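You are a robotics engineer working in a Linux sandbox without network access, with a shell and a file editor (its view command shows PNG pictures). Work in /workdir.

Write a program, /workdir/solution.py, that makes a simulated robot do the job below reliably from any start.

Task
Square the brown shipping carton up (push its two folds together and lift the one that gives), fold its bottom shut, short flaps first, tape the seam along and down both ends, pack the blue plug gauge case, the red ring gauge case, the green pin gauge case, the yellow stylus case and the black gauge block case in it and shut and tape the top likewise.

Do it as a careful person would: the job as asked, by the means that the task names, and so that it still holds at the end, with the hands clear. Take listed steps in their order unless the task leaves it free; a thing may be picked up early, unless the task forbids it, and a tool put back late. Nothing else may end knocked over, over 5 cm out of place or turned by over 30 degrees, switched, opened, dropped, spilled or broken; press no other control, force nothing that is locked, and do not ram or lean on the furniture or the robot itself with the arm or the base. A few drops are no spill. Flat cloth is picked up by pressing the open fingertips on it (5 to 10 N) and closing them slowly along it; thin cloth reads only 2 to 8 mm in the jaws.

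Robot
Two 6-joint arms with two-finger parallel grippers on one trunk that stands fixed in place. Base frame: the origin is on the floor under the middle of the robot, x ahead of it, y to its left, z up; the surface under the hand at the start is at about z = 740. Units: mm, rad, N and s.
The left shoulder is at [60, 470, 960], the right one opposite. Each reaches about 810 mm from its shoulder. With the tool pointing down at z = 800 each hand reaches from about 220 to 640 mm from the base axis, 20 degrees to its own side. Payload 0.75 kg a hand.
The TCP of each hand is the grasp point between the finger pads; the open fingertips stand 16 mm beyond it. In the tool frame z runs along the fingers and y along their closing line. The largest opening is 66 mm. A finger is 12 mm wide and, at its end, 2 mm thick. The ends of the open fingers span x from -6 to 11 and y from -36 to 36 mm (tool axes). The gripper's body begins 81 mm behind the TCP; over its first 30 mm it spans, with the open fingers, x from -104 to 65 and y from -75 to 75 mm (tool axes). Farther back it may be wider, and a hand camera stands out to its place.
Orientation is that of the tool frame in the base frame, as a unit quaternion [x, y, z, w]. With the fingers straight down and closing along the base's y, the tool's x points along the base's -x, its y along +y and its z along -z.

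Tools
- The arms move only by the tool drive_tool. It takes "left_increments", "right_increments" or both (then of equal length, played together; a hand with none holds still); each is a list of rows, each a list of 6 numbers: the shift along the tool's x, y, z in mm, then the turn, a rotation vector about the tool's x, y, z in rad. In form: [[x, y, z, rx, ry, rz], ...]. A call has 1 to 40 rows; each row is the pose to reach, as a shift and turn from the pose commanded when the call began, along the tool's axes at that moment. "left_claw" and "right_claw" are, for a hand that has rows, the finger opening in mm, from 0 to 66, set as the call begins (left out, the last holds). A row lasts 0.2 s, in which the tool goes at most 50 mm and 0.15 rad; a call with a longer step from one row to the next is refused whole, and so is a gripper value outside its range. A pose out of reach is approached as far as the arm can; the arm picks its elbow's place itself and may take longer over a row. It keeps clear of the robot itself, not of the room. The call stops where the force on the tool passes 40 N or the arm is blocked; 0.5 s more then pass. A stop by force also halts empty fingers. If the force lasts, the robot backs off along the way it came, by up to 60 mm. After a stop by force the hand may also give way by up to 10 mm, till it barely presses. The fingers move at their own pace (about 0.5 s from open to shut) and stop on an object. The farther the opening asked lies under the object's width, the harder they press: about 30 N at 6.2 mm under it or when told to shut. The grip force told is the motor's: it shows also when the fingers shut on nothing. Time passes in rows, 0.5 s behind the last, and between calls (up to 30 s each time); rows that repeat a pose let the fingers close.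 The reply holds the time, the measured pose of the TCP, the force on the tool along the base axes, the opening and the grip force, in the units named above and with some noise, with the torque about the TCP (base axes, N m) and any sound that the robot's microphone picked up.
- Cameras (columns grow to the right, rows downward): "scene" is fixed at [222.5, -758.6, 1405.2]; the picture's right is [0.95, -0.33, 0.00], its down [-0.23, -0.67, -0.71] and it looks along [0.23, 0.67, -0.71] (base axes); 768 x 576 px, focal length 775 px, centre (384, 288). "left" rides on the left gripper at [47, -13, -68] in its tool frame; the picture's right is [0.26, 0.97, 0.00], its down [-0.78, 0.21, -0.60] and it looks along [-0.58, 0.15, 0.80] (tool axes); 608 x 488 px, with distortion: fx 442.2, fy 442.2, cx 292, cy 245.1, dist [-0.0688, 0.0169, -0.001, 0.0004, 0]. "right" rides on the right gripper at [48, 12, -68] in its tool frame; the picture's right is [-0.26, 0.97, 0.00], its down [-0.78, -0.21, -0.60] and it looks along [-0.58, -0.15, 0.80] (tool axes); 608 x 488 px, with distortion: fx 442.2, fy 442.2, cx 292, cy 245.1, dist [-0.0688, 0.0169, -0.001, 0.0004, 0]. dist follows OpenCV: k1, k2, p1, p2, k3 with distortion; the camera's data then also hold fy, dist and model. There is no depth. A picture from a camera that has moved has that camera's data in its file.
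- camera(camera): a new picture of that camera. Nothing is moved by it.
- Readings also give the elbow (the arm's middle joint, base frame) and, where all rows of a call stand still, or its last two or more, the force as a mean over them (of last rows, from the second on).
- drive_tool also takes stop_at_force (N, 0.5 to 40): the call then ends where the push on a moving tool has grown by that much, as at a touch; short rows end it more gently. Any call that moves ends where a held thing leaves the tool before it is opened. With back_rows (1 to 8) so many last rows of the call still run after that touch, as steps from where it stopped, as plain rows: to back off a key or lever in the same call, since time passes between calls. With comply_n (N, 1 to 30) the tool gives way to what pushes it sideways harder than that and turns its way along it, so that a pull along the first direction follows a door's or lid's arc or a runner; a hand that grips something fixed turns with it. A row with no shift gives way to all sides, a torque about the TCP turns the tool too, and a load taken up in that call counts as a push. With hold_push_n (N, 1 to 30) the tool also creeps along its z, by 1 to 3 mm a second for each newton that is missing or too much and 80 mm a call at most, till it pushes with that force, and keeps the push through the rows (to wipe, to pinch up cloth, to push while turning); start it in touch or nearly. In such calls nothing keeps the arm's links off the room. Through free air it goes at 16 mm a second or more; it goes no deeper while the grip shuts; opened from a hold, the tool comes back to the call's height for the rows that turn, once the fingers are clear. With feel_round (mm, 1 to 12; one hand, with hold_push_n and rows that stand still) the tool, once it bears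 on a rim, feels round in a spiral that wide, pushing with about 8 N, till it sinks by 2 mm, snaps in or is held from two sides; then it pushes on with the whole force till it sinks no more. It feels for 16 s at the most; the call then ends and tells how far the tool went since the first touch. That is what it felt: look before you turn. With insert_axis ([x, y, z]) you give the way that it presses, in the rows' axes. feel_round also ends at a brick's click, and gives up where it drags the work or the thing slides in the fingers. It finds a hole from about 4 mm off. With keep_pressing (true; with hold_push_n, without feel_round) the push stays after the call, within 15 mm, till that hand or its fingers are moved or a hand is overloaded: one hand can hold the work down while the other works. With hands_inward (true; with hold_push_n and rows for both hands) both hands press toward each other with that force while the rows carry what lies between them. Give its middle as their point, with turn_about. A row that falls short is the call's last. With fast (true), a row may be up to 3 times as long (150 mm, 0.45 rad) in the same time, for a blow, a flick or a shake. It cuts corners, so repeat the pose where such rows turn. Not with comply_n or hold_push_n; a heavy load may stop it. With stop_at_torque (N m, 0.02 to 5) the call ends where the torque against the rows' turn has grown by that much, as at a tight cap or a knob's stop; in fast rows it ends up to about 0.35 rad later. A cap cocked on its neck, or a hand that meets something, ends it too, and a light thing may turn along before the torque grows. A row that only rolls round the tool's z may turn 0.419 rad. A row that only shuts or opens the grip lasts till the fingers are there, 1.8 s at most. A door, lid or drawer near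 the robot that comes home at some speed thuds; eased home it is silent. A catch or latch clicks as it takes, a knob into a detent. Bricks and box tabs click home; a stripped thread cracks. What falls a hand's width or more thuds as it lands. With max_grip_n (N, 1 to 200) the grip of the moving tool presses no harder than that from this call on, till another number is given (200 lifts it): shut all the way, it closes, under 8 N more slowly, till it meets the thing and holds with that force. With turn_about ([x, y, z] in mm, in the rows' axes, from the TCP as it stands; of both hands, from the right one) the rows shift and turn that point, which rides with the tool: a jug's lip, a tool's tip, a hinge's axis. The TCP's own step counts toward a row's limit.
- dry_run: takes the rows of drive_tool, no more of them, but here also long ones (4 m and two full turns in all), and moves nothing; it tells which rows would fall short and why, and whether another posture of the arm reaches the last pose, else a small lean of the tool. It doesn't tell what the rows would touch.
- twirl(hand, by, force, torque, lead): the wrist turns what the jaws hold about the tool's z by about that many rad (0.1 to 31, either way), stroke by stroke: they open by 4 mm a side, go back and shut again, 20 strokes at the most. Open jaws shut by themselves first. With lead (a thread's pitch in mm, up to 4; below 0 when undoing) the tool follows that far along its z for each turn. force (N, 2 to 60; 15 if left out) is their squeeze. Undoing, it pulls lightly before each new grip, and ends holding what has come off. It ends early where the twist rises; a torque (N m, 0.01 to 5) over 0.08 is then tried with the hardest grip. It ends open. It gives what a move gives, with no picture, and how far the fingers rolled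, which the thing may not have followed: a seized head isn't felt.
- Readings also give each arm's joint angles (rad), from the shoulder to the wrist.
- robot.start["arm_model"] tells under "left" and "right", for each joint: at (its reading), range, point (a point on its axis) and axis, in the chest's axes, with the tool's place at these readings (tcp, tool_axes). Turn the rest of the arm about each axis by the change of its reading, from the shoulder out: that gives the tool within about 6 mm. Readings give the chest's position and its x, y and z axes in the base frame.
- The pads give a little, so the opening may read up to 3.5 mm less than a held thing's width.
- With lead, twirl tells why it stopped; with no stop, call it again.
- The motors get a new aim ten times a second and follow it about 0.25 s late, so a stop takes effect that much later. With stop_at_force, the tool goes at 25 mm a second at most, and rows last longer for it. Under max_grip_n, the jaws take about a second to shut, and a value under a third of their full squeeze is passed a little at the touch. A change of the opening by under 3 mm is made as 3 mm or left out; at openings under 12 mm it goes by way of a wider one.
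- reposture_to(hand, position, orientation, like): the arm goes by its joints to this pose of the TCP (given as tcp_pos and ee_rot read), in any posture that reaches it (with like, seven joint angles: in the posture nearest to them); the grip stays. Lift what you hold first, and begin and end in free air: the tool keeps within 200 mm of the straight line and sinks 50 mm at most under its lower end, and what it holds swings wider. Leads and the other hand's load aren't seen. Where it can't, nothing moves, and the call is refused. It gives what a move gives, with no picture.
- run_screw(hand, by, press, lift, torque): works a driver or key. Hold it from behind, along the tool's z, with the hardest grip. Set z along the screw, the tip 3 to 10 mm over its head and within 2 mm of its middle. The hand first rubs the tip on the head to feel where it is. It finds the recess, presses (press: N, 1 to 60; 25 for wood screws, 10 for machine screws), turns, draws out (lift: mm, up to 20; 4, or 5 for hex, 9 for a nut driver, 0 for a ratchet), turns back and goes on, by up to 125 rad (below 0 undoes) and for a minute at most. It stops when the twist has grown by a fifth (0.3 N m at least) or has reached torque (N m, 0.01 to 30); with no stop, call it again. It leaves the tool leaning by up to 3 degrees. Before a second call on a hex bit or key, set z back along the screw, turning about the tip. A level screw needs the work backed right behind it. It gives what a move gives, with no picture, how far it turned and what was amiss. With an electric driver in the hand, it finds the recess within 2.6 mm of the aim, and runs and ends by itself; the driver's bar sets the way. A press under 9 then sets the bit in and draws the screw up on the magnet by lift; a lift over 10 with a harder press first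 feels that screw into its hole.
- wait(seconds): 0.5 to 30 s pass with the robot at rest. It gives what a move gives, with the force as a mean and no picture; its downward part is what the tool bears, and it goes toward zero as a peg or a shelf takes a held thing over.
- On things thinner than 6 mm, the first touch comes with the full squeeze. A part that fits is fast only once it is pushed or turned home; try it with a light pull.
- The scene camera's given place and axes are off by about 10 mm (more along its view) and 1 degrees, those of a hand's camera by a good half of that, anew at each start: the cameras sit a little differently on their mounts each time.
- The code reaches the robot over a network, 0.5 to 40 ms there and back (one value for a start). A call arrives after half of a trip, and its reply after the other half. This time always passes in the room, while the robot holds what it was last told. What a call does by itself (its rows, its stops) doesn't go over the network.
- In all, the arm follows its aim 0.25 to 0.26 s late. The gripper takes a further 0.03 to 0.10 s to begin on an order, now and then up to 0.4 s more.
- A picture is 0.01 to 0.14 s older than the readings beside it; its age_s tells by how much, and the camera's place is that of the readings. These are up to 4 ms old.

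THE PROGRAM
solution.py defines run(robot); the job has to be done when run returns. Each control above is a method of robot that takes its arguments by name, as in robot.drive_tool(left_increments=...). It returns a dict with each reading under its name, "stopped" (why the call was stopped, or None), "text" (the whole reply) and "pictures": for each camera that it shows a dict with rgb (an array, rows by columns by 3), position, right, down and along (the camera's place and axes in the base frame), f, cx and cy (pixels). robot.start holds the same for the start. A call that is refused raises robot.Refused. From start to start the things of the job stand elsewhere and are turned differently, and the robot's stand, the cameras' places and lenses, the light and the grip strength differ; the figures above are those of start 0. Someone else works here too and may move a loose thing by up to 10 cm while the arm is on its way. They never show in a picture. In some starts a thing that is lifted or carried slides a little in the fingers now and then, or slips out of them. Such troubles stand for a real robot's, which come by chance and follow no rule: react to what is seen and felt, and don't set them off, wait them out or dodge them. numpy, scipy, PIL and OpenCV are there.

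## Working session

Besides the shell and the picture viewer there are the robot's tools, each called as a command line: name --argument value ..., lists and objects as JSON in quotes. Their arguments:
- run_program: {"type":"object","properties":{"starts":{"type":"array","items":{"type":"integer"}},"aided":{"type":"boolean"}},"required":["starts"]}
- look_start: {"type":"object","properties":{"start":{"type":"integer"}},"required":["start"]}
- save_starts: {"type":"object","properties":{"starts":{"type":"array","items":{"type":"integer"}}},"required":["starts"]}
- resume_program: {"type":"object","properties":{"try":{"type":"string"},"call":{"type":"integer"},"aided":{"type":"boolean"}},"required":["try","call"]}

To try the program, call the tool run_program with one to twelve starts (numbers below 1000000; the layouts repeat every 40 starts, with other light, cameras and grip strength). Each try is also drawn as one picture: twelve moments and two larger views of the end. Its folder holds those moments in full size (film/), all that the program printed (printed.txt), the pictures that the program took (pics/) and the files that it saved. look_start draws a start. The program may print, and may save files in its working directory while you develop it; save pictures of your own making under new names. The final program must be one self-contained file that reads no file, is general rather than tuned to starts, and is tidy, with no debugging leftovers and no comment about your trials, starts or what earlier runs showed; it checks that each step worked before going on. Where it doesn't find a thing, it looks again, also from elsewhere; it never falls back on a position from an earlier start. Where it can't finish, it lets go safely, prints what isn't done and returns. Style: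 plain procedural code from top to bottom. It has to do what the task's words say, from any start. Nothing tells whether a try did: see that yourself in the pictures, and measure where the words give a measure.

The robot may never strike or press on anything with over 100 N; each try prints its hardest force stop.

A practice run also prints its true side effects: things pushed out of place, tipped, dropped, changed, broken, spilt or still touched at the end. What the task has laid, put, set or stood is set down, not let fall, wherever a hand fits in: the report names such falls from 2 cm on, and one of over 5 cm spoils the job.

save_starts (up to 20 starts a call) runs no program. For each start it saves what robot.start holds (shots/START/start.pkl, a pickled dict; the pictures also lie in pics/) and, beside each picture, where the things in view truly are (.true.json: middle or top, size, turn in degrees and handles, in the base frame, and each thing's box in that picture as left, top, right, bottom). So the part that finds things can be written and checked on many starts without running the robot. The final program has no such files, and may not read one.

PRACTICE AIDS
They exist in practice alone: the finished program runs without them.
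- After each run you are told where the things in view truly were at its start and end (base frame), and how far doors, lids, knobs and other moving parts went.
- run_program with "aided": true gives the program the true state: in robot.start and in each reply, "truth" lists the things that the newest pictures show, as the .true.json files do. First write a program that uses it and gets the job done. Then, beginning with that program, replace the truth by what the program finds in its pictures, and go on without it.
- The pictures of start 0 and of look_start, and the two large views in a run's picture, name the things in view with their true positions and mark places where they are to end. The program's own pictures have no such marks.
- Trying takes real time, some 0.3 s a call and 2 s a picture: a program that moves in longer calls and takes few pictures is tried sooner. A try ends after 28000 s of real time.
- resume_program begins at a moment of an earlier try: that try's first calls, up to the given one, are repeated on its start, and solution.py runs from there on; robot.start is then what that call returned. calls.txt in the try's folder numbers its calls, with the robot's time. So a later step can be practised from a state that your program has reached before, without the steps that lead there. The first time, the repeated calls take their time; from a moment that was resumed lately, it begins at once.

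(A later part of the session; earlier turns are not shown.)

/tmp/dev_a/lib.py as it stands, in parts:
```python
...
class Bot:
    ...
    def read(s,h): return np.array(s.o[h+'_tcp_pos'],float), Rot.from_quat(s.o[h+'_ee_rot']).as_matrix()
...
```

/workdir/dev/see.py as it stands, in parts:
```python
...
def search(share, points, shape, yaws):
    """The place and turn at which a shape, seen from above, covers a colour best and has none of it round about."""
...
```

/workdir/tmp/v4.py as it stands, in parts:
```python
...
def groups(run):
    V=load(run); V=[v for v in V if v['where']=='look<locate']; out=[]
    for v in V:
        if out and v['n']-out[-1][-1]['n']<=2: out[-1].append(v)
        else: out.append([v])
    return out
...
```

```bash
cd /workdir; ls runs | tail -30; grep -n "step 3" -A25 runs/071_start507/trace.txt | cut -c1-230 | head -50
```

```text
066_start38
067_start118
067_start202
067_start247
067_start307
067_start333
067_start385
067_start400
067_start451
068_start118
068_start202
068_start247
068_start307
068_start333
068_start385
068_start400
068_start483
069_start307
070_start118
070_start247
070_start307
070_start400
070_start54
070_start57
070_start60
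070_start61
071_start507
071_start524
071_start531
071_start556
43:=== step 3 stand_up call 93 t=208 real 247
44-   . 93 place [355 -165 0] 4.77
45-#95 approach<stand_up r[244 -13 912] e[1 -1 0] F[-1 1 1] w60   | LW=93 M[311 -10 823] y2 t0,0 
46-#96 stand_up r[245 -13 911] e[3 0 -1] F[-1 -1 2] w3   | BBF=-13 LW=92 M[315 -10 824] y2 t0,0 
47-#97 stand_up r[436 -165 946] e[0 2 6] F[-5 -3 4] w2   | FBF=-9 LW=68 M[358 -130 872] y-1 t0,90 
48-#98 stand_up r[438 -167 942] e[1 0 2] F[-3 -3 -1] w30   | FBF=-9 LW=71 M[356 -134 871] y-1 t-0,90 
49-#99 stand_up r[436 -168 1017] e[0 -1 -3] F[-5 -5 -2] w30   | FBF=-9 LW=71 M[356 -134 871] y-1 t-0,90 
50-   . 103 locate flaps [367 -122] [-1 81 -11 9 3 -17] q0.49 | FBF=-9 LW=71 M[356 -134 871] y-1 t0,90
51-   . 103 locate flaps [367 -122] [-1 81 -11 9 3 -17] q0.49 | FBF=-9 LW=71 M[356 -134 871] y-1 t0,90
52-   . 103 locate flaps [367 -122] [-1 81 -11 10 5 -2] q0.49 | FBF=-9 LW=71 M[356 -134 871] y-1 t0,90
53-   . 103 locate flaps [367 -122] [-1 81 -11 10 5 -2] q0.49 | FBF=-9 LW=71 M[356 -134 871] y-1 t0,90
54-   . 103 locate flaps [367 -122] [-1 81 -11 10 5 -2] q0.49 | FBF=-9 LW=71 M[356 -134 871] y-1 t0,90
55-   . 103 locate flaps [367 -122] [-1 81 -11 10 5 -2] q0.49 | FBF=-9 LW=71 M[356 -134 871] y-1 t0,90
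56-   . 103 locate flaps [367 -122] [-1 81 -11 10 5 -2] q0.49 | FBF=-9 LW=71 M[356 -134 871] y-1 t0,90
57-   . 107 locate flaps [357 -126] [-1 81 17 2 0 -17] q0.47 | FBF=-9 LW=71 M[356 -134 871] y-1 t0,90
58-   . 107 locate flaps [357 -126] [-1 81 17 2 0 -17] q0.47 | FBF=-9 LW=71 M[356 -134 871] y-1 t0,90
59-   . 107 locate flaps [357 -126] [-1 81 17 2 0 -17] q0.47 | FBF=-9 LW=71 M[356 -134 871] y-1 t0,90
60-   . 107 locate flaps [357 -126] [-1 81 -5 3 0 -17] q0.49 | FBF=-9 LW=71 M[356 -134 871] y-1 t0,90
61-   . 107 locate flaps [357 -126] [-1 81 -5 3 0 -17] q0.49 | FBF=-9 LW=71 M[356 -134 871] y-1 t0,90
62-   . 107 locate flaps [357 -126] [-1 81 -5 3 0 -17] q0.49 | FBF=-9 LW=71 M[356 -134 871] y-1 t0,90
63-   . 107 locate flaps [357 -126] [-1 81 -5 3 0 -17] q0.49 | FBF=-9 LW=71 M[356 -134 871] y-1 t0,90
64-   . 111 locate flaps [357 -126] [-1 81 17 0 0 -17] q0.48 | FBF=-9 LW=71 M[356 -134 871] y-1 t0,90
65-   . 111 locate flaps [357 -126] [-1 81 17 0 0 -17] q0.48 | FBF=-9 LW=71 M[356 -134 871] y-1 t0,90
66-   . 111 locate flaps [357 -126] [-1 81 17 0 0 -17] q0.48 | FBF=-9 LW=71 M[356 -134 871] y-1 t0,90
67-   . 111 locate flaps [357 -126] [-1 81 -5 2 0 -17] q0.50 | FBF=-9 LW=71 M[356 -134 871] y-1 t0,90
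68-   . 111 locate flaps [357 -126] [-1 81 -8 2 0 -17] q0.51 | FBF=-9 LW=71 M[356 -134 871] y-1 t0,90
```

```bash
cd /workdir; for d in runs/070_* runs/071_* runs/069_* runs/068_*; do echo "--- $d"; awk '/=== step 3/{f=1} /=== step 4/{f=0} f' $d/trace.txt | grep -E "place|stand_up" | cut -c1-200 | sed -n '1p;3p;4p;5p;6p' | sed 's/ e\[[^]]*\]//'; done 2>/dev/null | head -150
```

```text
--- runs/070_start118
=== step 3 stand_up call 79 t=185 real 337
#81 approach<stand_up r[344 -95 911] F[-1 -5 2] w60   | LW=93 M[412 -96 823] y-1 t-0,0 
#82 stand_up r[346 -94 912] F[-1 -3 2] w3   | BBF=-12 LW=92 M[414 -95 825] y-1 t0,1 
#83 stand_up r[466 -166 943] F[-8 -5 0] w2   | LW=83 M[385 -152 872] y0 t-0,90 
#84 stand_up r[466 -166 943] F[2 1 1] w30   | LW=83 M[385 -152 871] y0 t-0,90 
--- runs/070_start247
=== step 3 stand_up call 88 t=198 real 355
#90 approach<stand_up r[359 -222 912] F[-2 -3 1] w60   | LW=88 M[432 -217 824] y9 t0,0 
#91 stand_up r[361 -221 913] F[-2 -3 3] w3   | BBF=-13 LW=89 M[436 -215 824] y9 t0,0 
#92 stand_up r[483 -184 945] F[-7 -4 2] w2   | LW=87 M[406 -188 872] y-0 t0,91 
#93 stand_up r[482 -183 940] F[-6 -4 -1] w30   | LW=87 M[403 -188 871] y-0 t0,90 
--- runs/070_start307
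--- runs/070_start400
=== step 3 stand_up call 88 t=200 real 351
#90 approach<stand_up r[263 -190 911] F[0 -1 2] w60   | LW=93 M[338 -183 823] y1 t-0,-0 
#91 stand_up r[264 -189 911] F[0 0 4] w3   | BBF=-13 LW=93 M[340 -182 824] y1 t-0,1 
#92 stand_up r[466 -168 943] F[-8 -5 2] w2   | LW=91 M[390 -159 872] y1 t0,91 
#93 stand_up r[466 -168 939] F[-7 -5 -2] w30   | LW=91 M[387 -159 871] y1 t-0,90 
--- runs/070_start54
=== step 3 stand_up call 80 t=186 real 328
#82 approach<stand_up r[397 -143 911] F[-2 -5 2] w60   | LW=93 M[469 -139 823] y2 t-0,0 
#83 stand_up r[399 -142 912] F[0 -2 4] w3   | BBF=-13 LW=93 M[472 -138 824] y2 t0,1 
#84 stand_up r[467 -168 945] F[-6 -4 2] w2   | LW=87 M[387 -159 871] y0 t-0,90 
#85 stand_up r[467 -168 939] F[-5 -4 -2] w30   | LW=87 M[387 -159 871] y0 t-0,90 
--- runs/070_start57
=== step 3 stand_up call 89 t=194 real 364
#91 approach<stand_up r[316 -175 911] F[-2 -4 2] w60   | LW=93 M[389 -168 823] y5 t-0,0 
#92 stand_up r[317 -173 912] F[-1 -2 2] w3   | BBF=-13 LW=93 M[392 -167 825] y4 t-0,1 
#93 stand_up r[468 -167 944] F[-7 -5 3] w2   | LW=90 M[391 -161 872] y-1 t0,90 
#94 stand_up r[468 -167 939] F[-7 -4 -2] w30   | LW=90 M[389 -161 871] y-1 t0,90 
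--- runs/070_start60
=== step 3 stand_up call 88 t=196 real 367
#90 approach<stand_up r[297 -204 911] F[0 1 3] w60   | LW=93 M[370 -210 823] y-7 t-0,-0 
#91 stand_up r[299 -204 911] F[-1 0 4] w3   | BBF=-14 LW=93 M[374 -210 824] y-7 t0,0 
#92 stand_up r[468 -184 945] F[-8 -6 4] w2   | LW=91 M[389 -180 873] y1 t-0,91 
#93 stand_up r[467 -182 939] F[-1 -1 1] w30   | LW=91 M[384 -180 871] y1 t-0,90 
--- runs/070_start61
=== step 3 stand_up call 79 t=183 real 338
#81 approach<stand_up r[285 -216 911] F[-2 -4 2] w60   | LW=93 M[355 -204 823] y7 t-0,0 
#82 stand_up r[287 -215 911] F[-1 -3 2] w3   | BBF=-13 LW=93 M[358 -203 824] y7 t0,0 
#83 stand_up r[482 -188 972] F[4 -4 19] w3   | LW=91 M[420 -182 882] y2 t-0,76 
#84 stand_up r[469 -184 941] F[-3 -3 0] w30   | LW=91 M[397 -180 871] y2 t0,90 
--- runs/071_start507
=== step 3 stand_up call 93 t=208 real 247
#95 approach<stand_up r[244 -13 912] F[-1 1 1] w60   | LW=93 M[311 -10 823] y2 t0,0 
#96 stand_up r[245 -13 911] F[-1 -1 2] w3   | BBF=-13 LW=92 M[315 -10 824] y2 t0,0 
#97 stand_up r[436 -165 946] F[-5 -3 4] w2   | FBF=-9 LW=68 M[358 -130 872] y-1 t0,90 
#98 stand_up r[438 -167 942] F[-3 -3 -1] w30   | FBF=-9 LW=71 M[356 -134 871] y-1 t-0,90 
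--- runs/071_start524
=== step 3 stand_up call 88 t=193 real 227
#90 approach<stand_up r[418 -206 910] F[-3 -3 2] w60   | LW=93 M[472 -189 823] y18 t-0,0 
#91 stand_up r[420 -205 911] F[-2 -1 2] w3   | BBF=-13 LW=93 M[476 -188 824] y18 t-0,0 
#92 stand_up r[467 -168 943] F[-8 -4 1] w2   | LW=92 M[378 -172 872] y1 t0,90 
#93 stand_up r[467 -168 940] F[-6 -4 -1] w30   | LW=92 M[378 -172 871] y1 t-0,90 
--- runs/071_start531
=== step 3 stand_up call 79 t=180 real 216
#81 approach<stand_up r[319 -153 912] F[-1 -4 2] w60   | LW=93 M[389 -153 823] y1 t-0,0 
#82 stand_up r[321 -151 912] F[0 -4 3] w3   | BBF=-13 LW=93 M[392 -152 824] y0 t0,1 
#83 stand_up r[485 -178 977] F[3 -7 20] w3   | BBF=-4 LW=83 M[426 -165 884] y0 t0,74 
#84 stand_up r[471 -168 944] F[1 0 2] w30   | LW=83 M[397 -154 871] y-2 t-0,90 
--- runs/071_start556
=== step 3 stand_up call 79 t=182 real 221
#81 approach<stand_up r[347 -155 912] F[-1 -4 2] w60   | LW=93 M[415 -154 823] y-1 t-0,-0 
#82 stand_up r[349 -153 913] F[-1 -1 2] w3   | BBF=-13 LW=92 M[418 -153 825] y-1 t-0,1 
#83 stand_up r[468 -167 946] F[-6 -4 4] w2   | LW=89 M[385 -160 872] y-0 t-0,90 
#84 stand_up r[469 -167 946] F[-1 -2 0] w30   | LW=89 M[383 -160 871] y-0 t-0,90 
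--- runs/069_start307
--- runs/068_start118
=== step 3 stand_up call 88 t=195 real 449
#90 approach<stand_up r[331 -100 911] F[-2 -5 2] w60   | LW=93 M[399 -102 823] y-1 t-0,0 
#91 stand_up r[332 -98 912] F[-1 -3 2] w3   | BBF=-12 LW=93 M[402 -101 824] y-1 t-0,1 
#92 stand_up r[466 -166 944] F[-7 -4 3] w2   | LW=82 M[385 -152 872] y-0 t0,90 
#93 stand_up r[466 -165 944] F[2 1 1] w30   | LW=82 M[384 -152 871] y-0 t-0,90 
--- runs/068_start202
=== step 3 stand_up call 89 t=210 real 447
#91 approach<stand_up r[291 -44 910] F[0 1 2] w60   | LW=93 M[357 -51 823] y-5 t-0,0 
#92 stand_up r[293 -44 911] F[0 -1 4] w3   | BBF=-13 LW=93 M[360 -51 824] y-5 t0,0 
#93 stand_up r[450 -151 944] F[-5 -3 3] w2   | LW=77 M[368 -129 872] y0 t0,90 
#94 stand_up r[450 -151 944] F[2 0 0] w31   | LW=77 M[367 -129 871] y-0 t-0,90 
--- runs/068_start247
=== step 3 stand_up call 88 t=197 real 443
#90 approach<stand_up r[343 -223 913] F[-2 -3 2] w60   | LW=92 M[415 -216 824] y10 t0,0 
#91 stand_up r[344 -221 913] F[-1 -3 1] w3   | BBF=-13 LW=92 M[418 -214 824] y10 t0,1 
#92 stand_up r[482 -183 945] F[-8 -4 2] w2   | LW=90 M[406 -185 872] y-1 t0,90 
#93 stand_up r[482 -182 942] F[-5 -3 0] w30   | LW=90 M[404 -185 871] y-1 t0,90 
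--- runs/068_start307
--- runs/068_start333
=== step 3 stand_up call 98 t=218 real 505
#100 approach<stand_up r[292 -226 911] F[-1 0 2] w60   | LW=93 M[349 -230 823] y-3 t-0,0 
#101 stand_up r[293 -226 911] F[0 0 4] w3   | BBF=-13 LW=93 M[353 -230 824] y-3 t-0,1 
#102 stand_up r[467 -168 944] F[-7 -6 2] w2   | LW=91 M[375 -167 872] y0 t-0,91 
#103 stand_up r[466 -167 940] F[-7 -3 -1] w30   | LW=91 M[372 -167 871] y0 t-0,90 
--- runs/068_start385
=== step 3 stand_up call 88 t=193 real 416
#90 approach<stand_up r[284 -190 911] F[-1 1 2] w60   | LW=93 M[352 -198 823] y-9 t-0,0 
#91 stand_up r[285 -189 911] F[0 1 5] w3   | BBF=-13 LW=92 M[355 -199 824] y-9 t0,0 
#92 stand_up r[467 -168 945] F[-6 -5 4] w2   | LW=92 M[385 -165 872] y-1 t-0,91 
#93 stand_up r[467 -167 941] F[-1 -1 2] w30   | LW=91 M[383 -165 871] y-1 t0,90 
--- runs/068_start400
=== step 3 stand_up call 88 t=195 real 396
#90 approach<stand_up r[264 -185 911] F[1 1 3] w60   | LW=93 M[340 -179 823] y2 t-0,-0 
#91 stand_up r[265 -185 912] F[-1 0 4] w3   | BBF=-13 LW=93 M[342 -179 824] y2 t0,1 
#92 stand_up r[466 -183 943] F[-8 -6 2] w2   | LW=89 M[391 -172 872] y1 t0,91 
#93 stand_up r[466 -183 941] F[-4 -3 1] w30   | LW=89 M[389 -172 871] y1 t-0,90 
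--- runs/068_start483
=== step 3 stand_up call 88 t=200 real 421
#90 approach<stand_up r[308 -133 911] F[0 2 3] w60   | LW=93 M[375 -139 823] y-6 t-0,-0 
#91 stand_up r[309 -133 911] F[-1 0 5] w3   | BBF=-13 LW=93 M[378 -138 824] y-6 t0,1 
#92 stand_up r[468 -167 943] F[-8 -4 1] w2   | LW=87 M[385 -156 872] y-0 t0,90 
#93 stand_up r[468 -167 943] F[3 2 1] w30   | LW=87 M[383 -155 871] y-0 t0,90 
```

```bash
cd /workdir; awk '/=== step 4/{f=1} f' runs/071_start524/trace.txt | grep -v "fallen" | grep -E "strip|listen|held|seam|heard|!!|locate .*q0.[789]|gun \[|drag" | cut -c1-215 | head -60; grep -l "drag" runs/0[67]*/trace.txt | while read f; do awk '/=== step 4/{f=1} /=== step 5/{f=0} f' $f | grep -c drag | sed "s|^|$f |"; done
```

```text
   . 106 locate flaps [388 -166] [0 93 -1 -3 -2 -1] q0.86 | LW=92 M[378 -172 871] y1 t0,90
   . 117 locate flaps [385 -161] [2 86 0 90 -1 90] q0.85 | LBF=92 LW=89 RBF=99 M[378 -170 871] y1 t-0,90
   . 128 locate flaps [388 -167] [0 87 57 90 54 90] q0.91 | BBF=54 FBF=53 LBF=92 LW=88 RBF=99 M[376 -171 871] y-3 t-0,90
   . 130 gun [512 -578 -4] [91 81] [496 -582 769] y-5
   . 142 held [24 243 1 0 -1] 0.95 [-34 320 201] roller[374 -426 915] sw23 rock1 rel[255 9 -8]
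   . 146 locate flaps [387 -166] [-3 88 54 90 53 90] q0.74 | BBF=54 FBF=53 LBF=92 LW=88 RBF=99 M[376 -171 871] y-3 t0,90
#148 approach<strip l[393 -87 928] e[3 0 7] F[0 0 17] w66   | BBF=90 FBF=90 LBF=92 LW=88 RBF=99 M[378 -171 871] y-3 t0,90 roller[375 -428 916] sw24 rock1 rel[257 8 -7]
#149 strip<tape_up r[376 -352 990] e[-13 -166 17] F[5 -3 2] w22   | BBF=90 FBF=90 LBF=92 LW=88 RBF=99 M[378 -171 871] y-3 t-0,90 roller[369 -360 988] sw23 rock1 rel[190 0 65]
#150 strip<tape_up r[389 -186 971] e[0 1 -2] F[-5 -3 -9] w22   | BBF=90 FBF=90 LBF=92 LW=88 RBF=99 M[378 -171 871] y-3 t-0,90 roller[384 -198 970] sw23 rock1 rel[26 7 46]
#151 listen<strip r[390 -269 919] e[4 34 4] F[1 1 10] w23  rip, rip, rip | BBF=91 FBF=90 LBF=96 LW=88 RBF=99 M[378 -171 871] y-3 t-0,90 roller[383 -260 932] sw23 rock-5 rel[88 8 9]
#152 listen<strip r[385 -314 904] e[-1 -11 -11] F[-2 1 -5] w22  rip | BBF=91 FBF=90 LBF=96 LW=88 RBF=99 M[378 -171 871] y-3 t0,90 roller[378 -334 891] sw23 rock5 rel[163 7 -33]
#153 listen<strip r[385 -278 903] e[0 1 3] F[1 -10 2] w23  rip | BBF=91 FBF=90 LBF=96 LW=88 RBF=99 M[379 -167 871] y-2 t0,90 roller[376 -299 876] sw23 rock7 rel[133 2 -48]
#154 listen<strip r[387 -271 888] e[2 -3 0] F[-1 -7 -5] w23  snap | BBF=91 FBF=90 LBF=96 LW=88 RBF=99 M[379 -165 871] y-2 t-0,90 roller[378 -302 872] sw23 rock7 rel[136 4 -52]
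#155 strip<tape_up r[377 -434 912] e[0 1 2] F[5 0 1] w23   | BBF=91 FBF=90 LBF=96 LW=88 RBF=99 M[379 -165 871] y-2 t-0,90 roller[368 -467 915] sw24 rock7 rel[302 0 -9]
#156 strip<tape_up l[390 -86 969] e[0 1 -1] F[-1 1 -3] w66   | BBF=91 FBF=90 LBF=96 LW=88 RBF=99 M[378 -163 871] y-2 t0,90 roller[368 -465 913] sw23 rock6 rel[302 1 -10]
   . 156 heard rip, rip, riprip | rip | snap
   . 162 held [25 245 2 5 0] 0.95 [-34 320 201] roller[380 -419 917] sw24 rock5 rel[256 11 -7]
   . 166 locate flaps [389 -159] [-1 88 90 90 90 90] q0.92 | BBF=91 FBF=90 LBF=96 LW=88 RBF=99 M[378 -163 871] y-2 t0,90
   . 166 seam 0.19899909 -0.5 -0.29
#168 approach<strip l[331 -88 930] e[1 0 7] F[-2 1 21] w0   | BBF=91 FBF=90 LBF=96 LW=88 RBF=99 M[380 -163 871] y-2 t-0,90 roller[380 -419 918] sw24 rock5 rel[255 10 -6]
#169 strip<tape_up r[380 -342 992] e[-14 -363 104] F[4 -3 0] w22   | BBF=90 FBF=90 LBF=96 LW=88 RBF=99 M[380 -163 871] y-2 t0,90 roller[371 -370 984] sw24 rock6 rel[206 -1 60]
#170 strip<tape_up r[393 23 886] e[-1 2 -2] F[-5 -7 -10] w22   | BBF=90 FBF=90 LBF=96 LW=88 RBF=99 M[380 -163 871] y-2 t0,90 roller[387 -7 883] sw24 rock6 rel[-156 2 -40]
#171 listen<strip r[388 -121 930] e[5 175 15] F[3 4 9] w23  rip, rip, rip, rip | BBF=90 FBF=90 LBF=96 LW=88 RBF=99 M[379 -164 871] y-2 t0,90 roller[391 -111 935] sw22 rock-4 rel[-53 10 12]
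#172 listen<strip r[385 -262 920] e[1 33 5] F[2 2 7] w23  rip | BBF=91 FBF=90 LBF=96 LW=88 RBF=99 M[379 -164 871] y-2 t0,90 roller[389 -251 935] sw21 rock-6 rel[87 13 11]
#173 listen<strip r[386 -293 918] e[3 2 4] F[-3 3 1] w23  snap | BBF=91 FBF=90 LBF=96 LW=88 RBF=99 M[379 -164 871] y-2 t0,90 roller[387 -282 934] sw21 rock-5 rel[118 12 10]
#174 listen<strip r[390 -274 901] e[6 -3 1] F[0 -14 3] w23  rip | BBF=90 FBF=90 LBF=96 LW=88 RBF=99 M[384 -161 871] y-1 t0,90 roller[392 -295 872] sw21 rock7 rel[134 10 -52]
#175 listen<strip r[387 -267 887] e[3 -8 -1] F[-1 -9 -4] w23  snap | BBF=90 FBF=90 LBF=96 LW=88 RBF=99 M[384 -161 871] y-0 t0,90 roller[389 -299 870] sw21 rock7 rel[139 6 -54]
#176 strip<tape_up r[387 -427 913] e[2 1 3] F[1 0 -1] w23   | BBF=90 FBF=90 LBF=96 LW=88 RBF=99 M[383 -161 871] y-0 t0,90 roller[387 -458 913] sw22 rock6 rel[297 5 -10]
#177 strip<tape_up l[332 -86 971] e[2 1 -2] F[0 0 -2] w0   | BBF=90 FBF=90 LBF=95 LW=88 RBF=99 M[382 -161 871] y-0 t0,90 roller[387 -455 912] sw22 rock5 rel[294 7 -12]
   . 177 heard rip, rip, rip, ripripsnap | rip | snap
  !!  Trouble('the tape does not stick all along') ['tape_up:502', 'strip:439', 'check:29']
   . 194 locate flaps [390 -154] [1 88 90 90 89 90] q0.90 | BBF=90 FBF=90 LBF=95 LW=88 RBF=99 M[382 -161 871] y-0 t-0,90
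   . 194 seam 0.06465286 1.0 -0.29
   . 196 gun [496 -580 -5] [90 99] [480 -585 769] y-6
  !!  Trouble('DROPPED on purpose') ['tape_up:497', 'take_gun:404', 'move:223', 'play:194']
   . 221 locate flaps [390 -154] [1 87 90 90 89 90] q0.87 | BBF=90 FBF=90 LBF=95 LW=88 RBF=99 M[382 -161 871] y-0 t-0,90
   . 221 seam 0.061692037 1.0 -0.29
   . 223 gun [491 -578 -4] [93 97] [475 -583 769] y-5
  !!  Trouble('DROPPED on purpose') ['tape_up:498', 'hang_gun:413', 'measure_gun:389', 'move:223', 'play:194']
   . 249 locate flaps [396 -149] [2 88 90 90 89 90] q0.91 | BBF=90 FBF=90 LBF=95 LW=88 RBF=99 M[387 -156 871] y0 t-0,90
   . 249 seam 0.06162242 1.0 0.29
  !!  Trouble('the tape gun is not to be seen') ['tape_up:497', 'take_gun:401', 'grip_gun:170', 'locate_gun:104', 'seek_gun:126']
   . 313 locate flaps [397 -151] [1 89 90 90 89 90] q0.94 | BBF=90 FBF=90 LBF=95 LW=88 RBF=99 M[387 -156 871] y0 t-0,90
   . 313 seam 0.060887974 0.0 0.86
  !!  Trouble('the tape gun is not to be seen') ['tape_up:497', 'take_gun:401', 'grip_gun:170', 'locate_gun:104', 'seek_gun:126']
   . 393 locate flaps [396 -149] [2 87 90 90 89 90] q0.92 | BBF=90 FBF=90 LBF=95 LW=88 RBF=99 M[387 -156 871] y0 t-0,90
   . 393 seam 0.06144066 1.0 0.0
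runs/067_start333/trace.txt 0
runs/067_start385/trace.txt 0
runs/067_start400/trace.txt 0
runs/067_start451/trace.txt 0
runs/068_start202/trace.txt 0
runs/068_start247/trace.txt 0
runs/068_start333/trace.txt 0
runs/068_start483/trace.txt 0
runs/070_start247/trace.txt 0
runs/070_start400/trace.txt 0
runs/070_start54/trace.txt 0
runs/070_start60/trace.txt 0
runs/070_start61/trace.txt 5
```

```bash
cd /workdir; cat > tmp/rel.py <<'E'
import re,glob,sys
for f in sorted(sum([glob.glob(f'/workdir/runs/{p}*/trace.txt') for p in sys.argv[1:]],[])):
    L=open(f).read().split('\n'); cur=[]; held=''
    for l in L:
        if ' held ' in l: held=re.search(r'held (\[.*?\])',l).group(1)+' '+' '.join(re.findall(r'sw-?\d+ rock-?\d+',l))
        m=re.search(r'sw(-?\d+) rock(-?\d+) rel\[(-?\d+) (-?\d+) (-?\d+)\]',l)
        if m and ('listen' in l or ('strip<tape_up r' in l)): cur.append(tuple(map(int,m.groups())))
        if ' heard ' in l:
            c=[c for c in cur if c[2]<170]
            if c: print(f.split('/')[-2][:12].ljust(13),'W' if c[0][2]<0 else 'h',' '.join(f'{a[2]}:{a[3]}({a[0]})' for a in c).ljust(90),held,l.count('rip'),l.split('|')[0].count('snap'))
            cur=[]
E
python3 tmp/rel.py 068 069 070 071 | sort -k2,2 -s | cut -c1-170
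```

```text
068_start118  h 161:19(25) 26:19(24) 87:20(25) 157:22(25) 134:18(25) 138:20(25)                            [28 245 5 0] sw25 rock1 0 0
068_start118  h 152:2(24) 25:-4(25) 90:1(24) 164:7(23) 133:3(23) 137:4(23)                                 [25 245 -4 0] sw24 rock1 6 0
068_start118  h 31:-14(25) -173:-14(25) -57:-13(24) 87:-13(24) 128:-7(24) 132:-11(23) 138:-14(23)          [24 245 -5 4] sw23 rock5 14 0Traceback (most recent call last):
  File "/workdir/tmp/rel.py", line 5, in <module>
    if ' held ' in l: held=re.search(r'held (\[.*?\])',l).group(1)+' '+' '.join(re.findall(r'sw-?\d+ rock-?\d+',l))
                           ^^^^^^^^^^^^^^^^^^^^^^^^^^^^^^^^^^^^
AttributeError: 'NoneType' object has no attribute 'group'
```

```bash
cd /workdir; sed -i "s/if ' held ' in l:/if ' held [' in l:/" tmp/rel.py; python3 tmp/rel.py 069 070 071 | sort -k2,2 -s | tr -s ' ' | cut -c1-170;  python3 tmp/rel.py 068 | sort -k2,2 -s | tr -s ' ' | cut -c1-170
```

```text
070_start54 W -157:-11(22) -60:-7(20) 85:-6(21) 120:-7(20) 133:-6(20) 138:-7(20) [21 243 -5 6 5] sw22 rock6 12 0
070_start60 W -153:1(23) -53:7(22) 89:8(22) 163:6(21) 135:5(22) 137:4(22) [25 248 0 5 -3] sw23 rock6 13 0
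070_start60 W -155:-10(23) -55:-11(23) 87:-10(22) 127:-11(22) 135:-5(22) 140:-5(22) [25 251 -8 4 -2] sw23 rock6 15 0
070_start54 h 23:-6(22) 89:-4(23) 157:2(21) 133:-1(21) 137:0(21) [23 244 -4 0 1] sw22 rock1 6 0
070_start57 h 26:-3(31) 91:-6(33) 165:2(31) 133:-3(31) 137:-3(32) [32 247 -4 -1 -3] sw32 rock-0 6 0
070_start60 h 28:3(24) 93:3(25) 163:8(23) 134:3(24) 138:5(23) [25 246 -2 0 0] sw25 rock1 6 0
070_start60 h 25:-11(23) 89:-2(23) 159:-2(22) 134:-4(23) 138:-5(23) [25 249 -8 -1 -3] sw23 rock1 6 0
070_start61 h 27:-3(28) 88:-3(29) 133:6(27) 138:7(26) [27 249 -1 0 0] sw27 rock0 5 0
070_start118 W -156:-11(23) -55:-8(22) 90:-2(21) 160:-7(22) 133:-9(22) 137:-10(22) [23 245 -5 4 1] sw23 rock5 14 0
070_start247 W -157:-7(22) -60:0(20) 83:-4(20) 116:-3(20) 134:-6(20) 140:-10(21) [22 245 -1 5 1] sw21 rock5 14 0
070_start247 W -156:-5(25) -62:-3(25) 83:-7(25) 115:-4(25) 135:-3(25) 138:-3(26) [25 246 -1 5 1] sw25 rock5 15 0
070_start400 W -157:-9(22) -57:-2(20) 87:-2(21) 126:-1(20) 134:-1(20) 138:0(20) [22 245 -4 5 0] sw21 rock6 14 0
070_start400 W -156:-15(23) -56:-13(22) 87:-17(23) 162:-13(22) 134:-8(22) 138:-7(22) [22 247 -7 5 1] sw23 rock5 16 0
071_start524 W -156:2(24) -53:10(22) 87:13(21) 118:12(21) 134:10(21) 139:6(21) [25 245 2 5 0] sw24 rock5 6 1
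070_start118 h 23:-6(24) 88:-6(25) 162:4(23) 133:-1(23) 136:2(23) [24 244 -5 0 0] sw24 rock1 6 0
070_start247 h 25:11(20) 89:12(20) 159:9(20) 133:7(20) 137:8(21) [22 246 3 0 1] sw20 rock0 6 0
070_start247 h 21:3(25) 86:5(25) 123:3(25) 134:4(25) 139:6(25) [26 245 -1 0 1] sw25 rock0 8 0
070_start400 h 25:-6(22) 88:-3(23) 161:3(21) 133:1(21) 138:1(21) [22 244 -5 0 0] sw21 rock1 6 0
070_start400 h 27:-1(22) 89:-1(23) 159:-4(23) 134:-1(23) 137:-4(23) [23 245 -3 -1 -2] sw22 rock1 7 0
071_start524 h 26:7(23) 88:8(23) 163:7(23) 133:2(23) 136:4(23) [24 243 1 0 -1] sw23 rock1 5 0
071_start531 h 23:-5(27) 90:-6(28) 169:1(26) 132:-4(26) 136:-4(27) [27 247 -3 0 0] sw26 rock0 6 0
071_start556 h 22:0(22) 88:1(23) 158:7(21) 133:1(22) 137:6(21) [23 244 -2 -1 -1] sw22 rock0 6 0
068_start118 h 161:19(25) 26:19(24) 87:20(25) 157:22(25) 134:18(25) 138:20(25) [28 245 5 0] sw25 rock1 0 0
068_start118 h 152:2(24) 25:-4(25) 90:1(24) 164:7(23) 133:3(23) 137:4(23) [25 245 -4 0] sw24 rock1 6 0
068_start118 h 31:-14(25) -173:-14(25) -57:-13(24) 87:-13(24) 128:-7(24) 132:-11(23) 138:-14(23) [24 245 -5 4] sw23 rock5 14 0
068_start202 h 169:-8(29) 25:-5(29) 91:-7(30) 167:2(28) 133:-3(29) 138:1(28) [29 245 -4 -1] sw29 rock1 6 0
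068_start202 h 57:-9(29) -161:-8(29) -57:-4(27) 88:-4(27) 152:-5(28) 135:-11(28) 138:-15(29) [29 246 -4 3] sw29 rock4 11 0
068_start202 h 135:3(30) 25:1(30) 91:1(30) 167:5(29) 134:2(30) 137:0(31) [30 246 -2 -1] sw30 rock0 7 0
068_start202 h 114:-12(29) -162:-9(29) -57:-7(28) 89:-7(28) 169:-3(27) 134:-4(29) 136:-4(29) [29 248 -4 3] sw29 rock4 14 0
068_start247 h 140:0(26) 23:1(25) 90:0(25) 160:3(24) 134:1(25) 136:3(25) [26 243 -2 0] sw25 rock1 5 0
068_start247 h 126:-5(25) -161:-3(25) -60:4(23) 81:0(24) 116:4(23) 133:2(22) 139:6(23) [26 244 0 5] sw25 rock5 13 0
068_start333 h 154:6(21) 28:6(22) 89:9(22) 160:6(22) 133:5(22) 138:8(22) [23 242 0 1] sw22 rock1 6 0
068_start333 h 147:1(23) -155:2(23) -52:8(21) 88:9(20) 138:9(21) 135:6(21) 137:4(21) [24 244 1 6] sw23 rock5 14 0
068_start333 h 136:18(22) 28:17(22) 88:22(22) 162:19(21) 135:21(22) 137:21(22) [25 241 4 1] sw21 rock0 0 0
068_start333 h 136:10(21) 25:6(22) 91:10(21) 164:9(21) 133:10(21) 136:9(22) [23 243 -1 1] sw22 rock0 5 0
068_start333 h 118:1(22) -157:1(23) -52:5(21) 90:9(20) 165:7(20) 134:11(21) 137:12(20) [23 244 0 6] sw21 rock5 16 0
068_start385 h 164:2(28) 29:1(28) 91:4(28) 164:5(28) 133:4(28) 137:5(28) [29 250 -2 0] sw28 rock0 6 0
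068_start385 h 42:-3(28) -159:-1(28) -50:5(27) 90:9(26) 164:10(25) 135:5(26) 138:4(26) [29 251 -2 4] sw29 rock5 13 0
068_start400 h 152:0(22) 27:1(22) 89:0(23) 161:-3(23) 133:-3(24) 139:-5(24) [23 243 -3 0] sw23 rock1 6 0
068_start400 h 150:2(23) -155:3(23) -54:7(23) 88:10(22) 128:7(23) 133:4(24) 136:3(23) [25 246 1 6] sw23 rock5 13 0
068_start483 h 153:12(22) 28:10(22) 92:12(22) 160:11(22) 133:10(22) 138:12(22) [24 243 1 0] sw21 rock0 6 0
068_start483 h 46:-7(23) -155:-4(22) -56:-2(21) 88:0(21) 124:4(21) 135:-3(22) 138:-4(21) [23 245 -3 4] sw22 rock6 14 0
068_start483 h 134:3(21) 27:3(21) 89:6(22) 160:4(21) 135:9(21) 138:8(22) [23 242 -1 0] sw21 rock0 6 0
068_start483 h 129:-5(21) 20:-5(22) 88:-1(22) 154:-3(22) 135:-5(22) 139:-6(23) [22 244 -3 0] sw21 rock1 9 0
068_start483 h 130:-6(22) 19:-5(22) 86:-4(23) 151:-6(22) 134:-5(23) 138:-6(23) [22 245 -3 0] sw22 rock1 9 0
068_start483 h 130:-7(22) 20:-5(21) 86:-5(23) 152:-8(22) 134:-7(23) 138:-7(23) [22 245 -4 0] sw21 rock0 5 0
```

```bash
cd /workdir; grep -n -B3 -A1 "robot's body" runs/071_start556/trace.txt | cut -c1-260 | head -24; awk '/=== step 4/{f=1} /=== step 5/{f=0} f' runs/070_start61/trace.txt | grep -E "drag|locate|place" | cut -c1-200 | head -12; ls runs/071_start556 | grep -v -E "^view|^at_"
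```

```text
135-   . 223 seam 0.14005859 0.5 0.29
136-   . 227 fallen q0.00  | c[265 -369 807] h[182 -350 851] yaw-1 tilt148
137-   . 229 fallen q0.42 c[98 -349 847] h[189 -347 850] z[4 -89 -45] | c[265 -369 807] h[182 -350 851] yaw-1 tilt148 old
138:  >> 230 right hand out of reach, approached as far as the arm can row 10 (row 10: the arm would meet the robot's body; short by 9.0 mm and 0.017 rad)
139-  !!  Trouble('right hand out of reach, approached as far as the arm can') ['tape_up:497', 'take_gun:401', 'grip_gun:170', 'locate_gun:104', 'seek_gun:118', 'look:51', 'travel:332', 'move:223', 'play:194']
--
166-   . 293 fallen q0.00  | c[268 -368 807] h[185 -350 850] yaw-1 tilt149
167-   . 295 fallen q0.60 c[125 -340 824] h[203 -366 862] z[-47 -11 88] | c[268 -368 807] h[185 -350 850] yaw-1 tilt149
168-   . 297 fallen q0.45 c[117 -389 827] h[196 -350 847] z[-39 40 83] | c[268 -368 807] h[185 -350 850] yaw-1 tilt149 old
169:  >> 298 right hand out of reach, approached as far as the arm can row 8 (row 8: the arm would meet the robot's body; short by 5.0 mm and 0.052 rad)
170-  !!  Trouble('right hand out of reach, approached as far as the arm can') ['tape_up:497', 'take_gun:401', 'grip_gun:170', 'locate_gun:104', 'seek_gun:118', 'look:51', 'travel:332', 'move:223', 'play:194']
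171-#301 draw_back<recover r[45 -212 1045] e[0 0 0] F[0 0 0] w66   | BBF=90 FBF=90 LBF=94 LW=89 RBF=97 M[385 -159 871] y-4 t0,90 
172-#302 draw_back<recover r[45 -212 1045] e[11 -8 -61] F[0 0 -1] w66   | BBF=90 FBF=90 LBF=94 LW=89 RBF=97 M[385 -159 871] y-4 t0,90 
173:  >> 302 right hand out of reach, approached as far as the arm can row 1 (row 1: the arm would meet the robot's body; short by 7.0 mm and 0.017 rad)
174-#305 draw_back<recover l[367 76 1087] e[0 0 0] F[0 1 1] w66   | BBF=90 FBF=90 LBF=94 LW=89 RBF=97 M[385 -159 871] y-4 t0,90 
--
182-   . 324 fallen q0.68 c[125 -340 818] h[39 -356 792] z[0 -84 54] | c[269 -368 807] h[186 -350 849] yaw-1 tilt149
183-   . 326 fallen q0.54 c[92 -379 815] h[176 -353 839] z[-32 21 92] | c[269 -368 807] h[186 -350 849] yaw-1 tilt149
184-   . 328 fallen q0.50 c[93 -382 817] h[177 -354 839] z[-32 27 91] | c[269 -368 807] h[186 -350 849] yaw-1 tilt149 old
185:  >> 329 right hand out of reach, approached as far as the arm can row 6 (row 6: the arm would meet the robot's body; short by 14.0 mm and 0.157 rad)
186-  !!  Trouble('right hand out of reach, approached as far as the arm can') ['tape_up:497', 'take_gun:401', 'grip_gun:170', 'locate_gun:104', 'seek_gun:118', 'look:51', 'travel:332', 'move:223', 'play:194']
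187-#332 draw_back<recover r[30 -227 1036] e[0 0 0] F[0 1 2] w66   | BBF=90 FBF=90 LBF=94 LW=89 RBF=97 M[385 -159 871] y-4 t0,90 
188-#333 draw_back<recover r[30 -228 1037] e[15 -8 -126] F[2 -2 -3] w66   | BBF=90 FBF=90 LBF=94 LW=89 RBF=97 M[385 -159 871] y-4 t0,90 
189:  >> 333 right hand out of reach, approached as far as the arm can row 1 (row 1: the arm would meet the robot's body; short by 8.0 mm and 0.0 rad)
   . 93 locate flaps [396 -183] [3 91 18 -1 -1 -1] q0.80 | LW=91 M[397 -180 872] y2 t0,90
   . 93 place [385 -180 0] 15.61
#95 approach<drag r[402 -300 947] e[0 0 -2] F[0 0 2] w44   | RW=91 M[397 -180 871] y2 t-0,90 
#96 drag<bring_back r[402 -300 946] e[0 0 -3] F[2 -1 6] w3   | RW=91 M[397 -179 871] y2 t0,90 
#97 drag<bring_back r[385 -298 947] e[0 -1 -2] F[6 3 1] w3   | RW=91 M[385 -176 872] y-0 t-0,90 
#98 drag<bring_back r[385 -297 946] e[0 0 -3] F[6 3 1] w30   | RW=91 M[385 -176 871] y0 t-0,90 
#99 drag<bring_back r[385 -297 1026] e[0 0 -3] F[0 0 -4] w30   | LW=91 M[385 -176 871] y-0 t-0,90 
   . 103 locate flaps [386 -177] [0 91 1 0 -1 -2] q0.89 | LW=91 M[385 -176 871] y-0 t0,90
   . 114 locate flaps [381 -172] [-1 87 0 90 -2 90] q0.80 | LBF=92 LW=90 RBF=96 M[385 -174 871] y-1 t0,90
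   . 125 locate flaps [381 -179] [-2 87 57 90 54 90] q0.90 | BBF=53 FBF=53 LBF=92 LW=88 RBF=96 M[382 -174 871] y-3 t0,90
calls.txt
film
film.png
last.pkl
pics
printed.txt
solution.py
trace.txt
```

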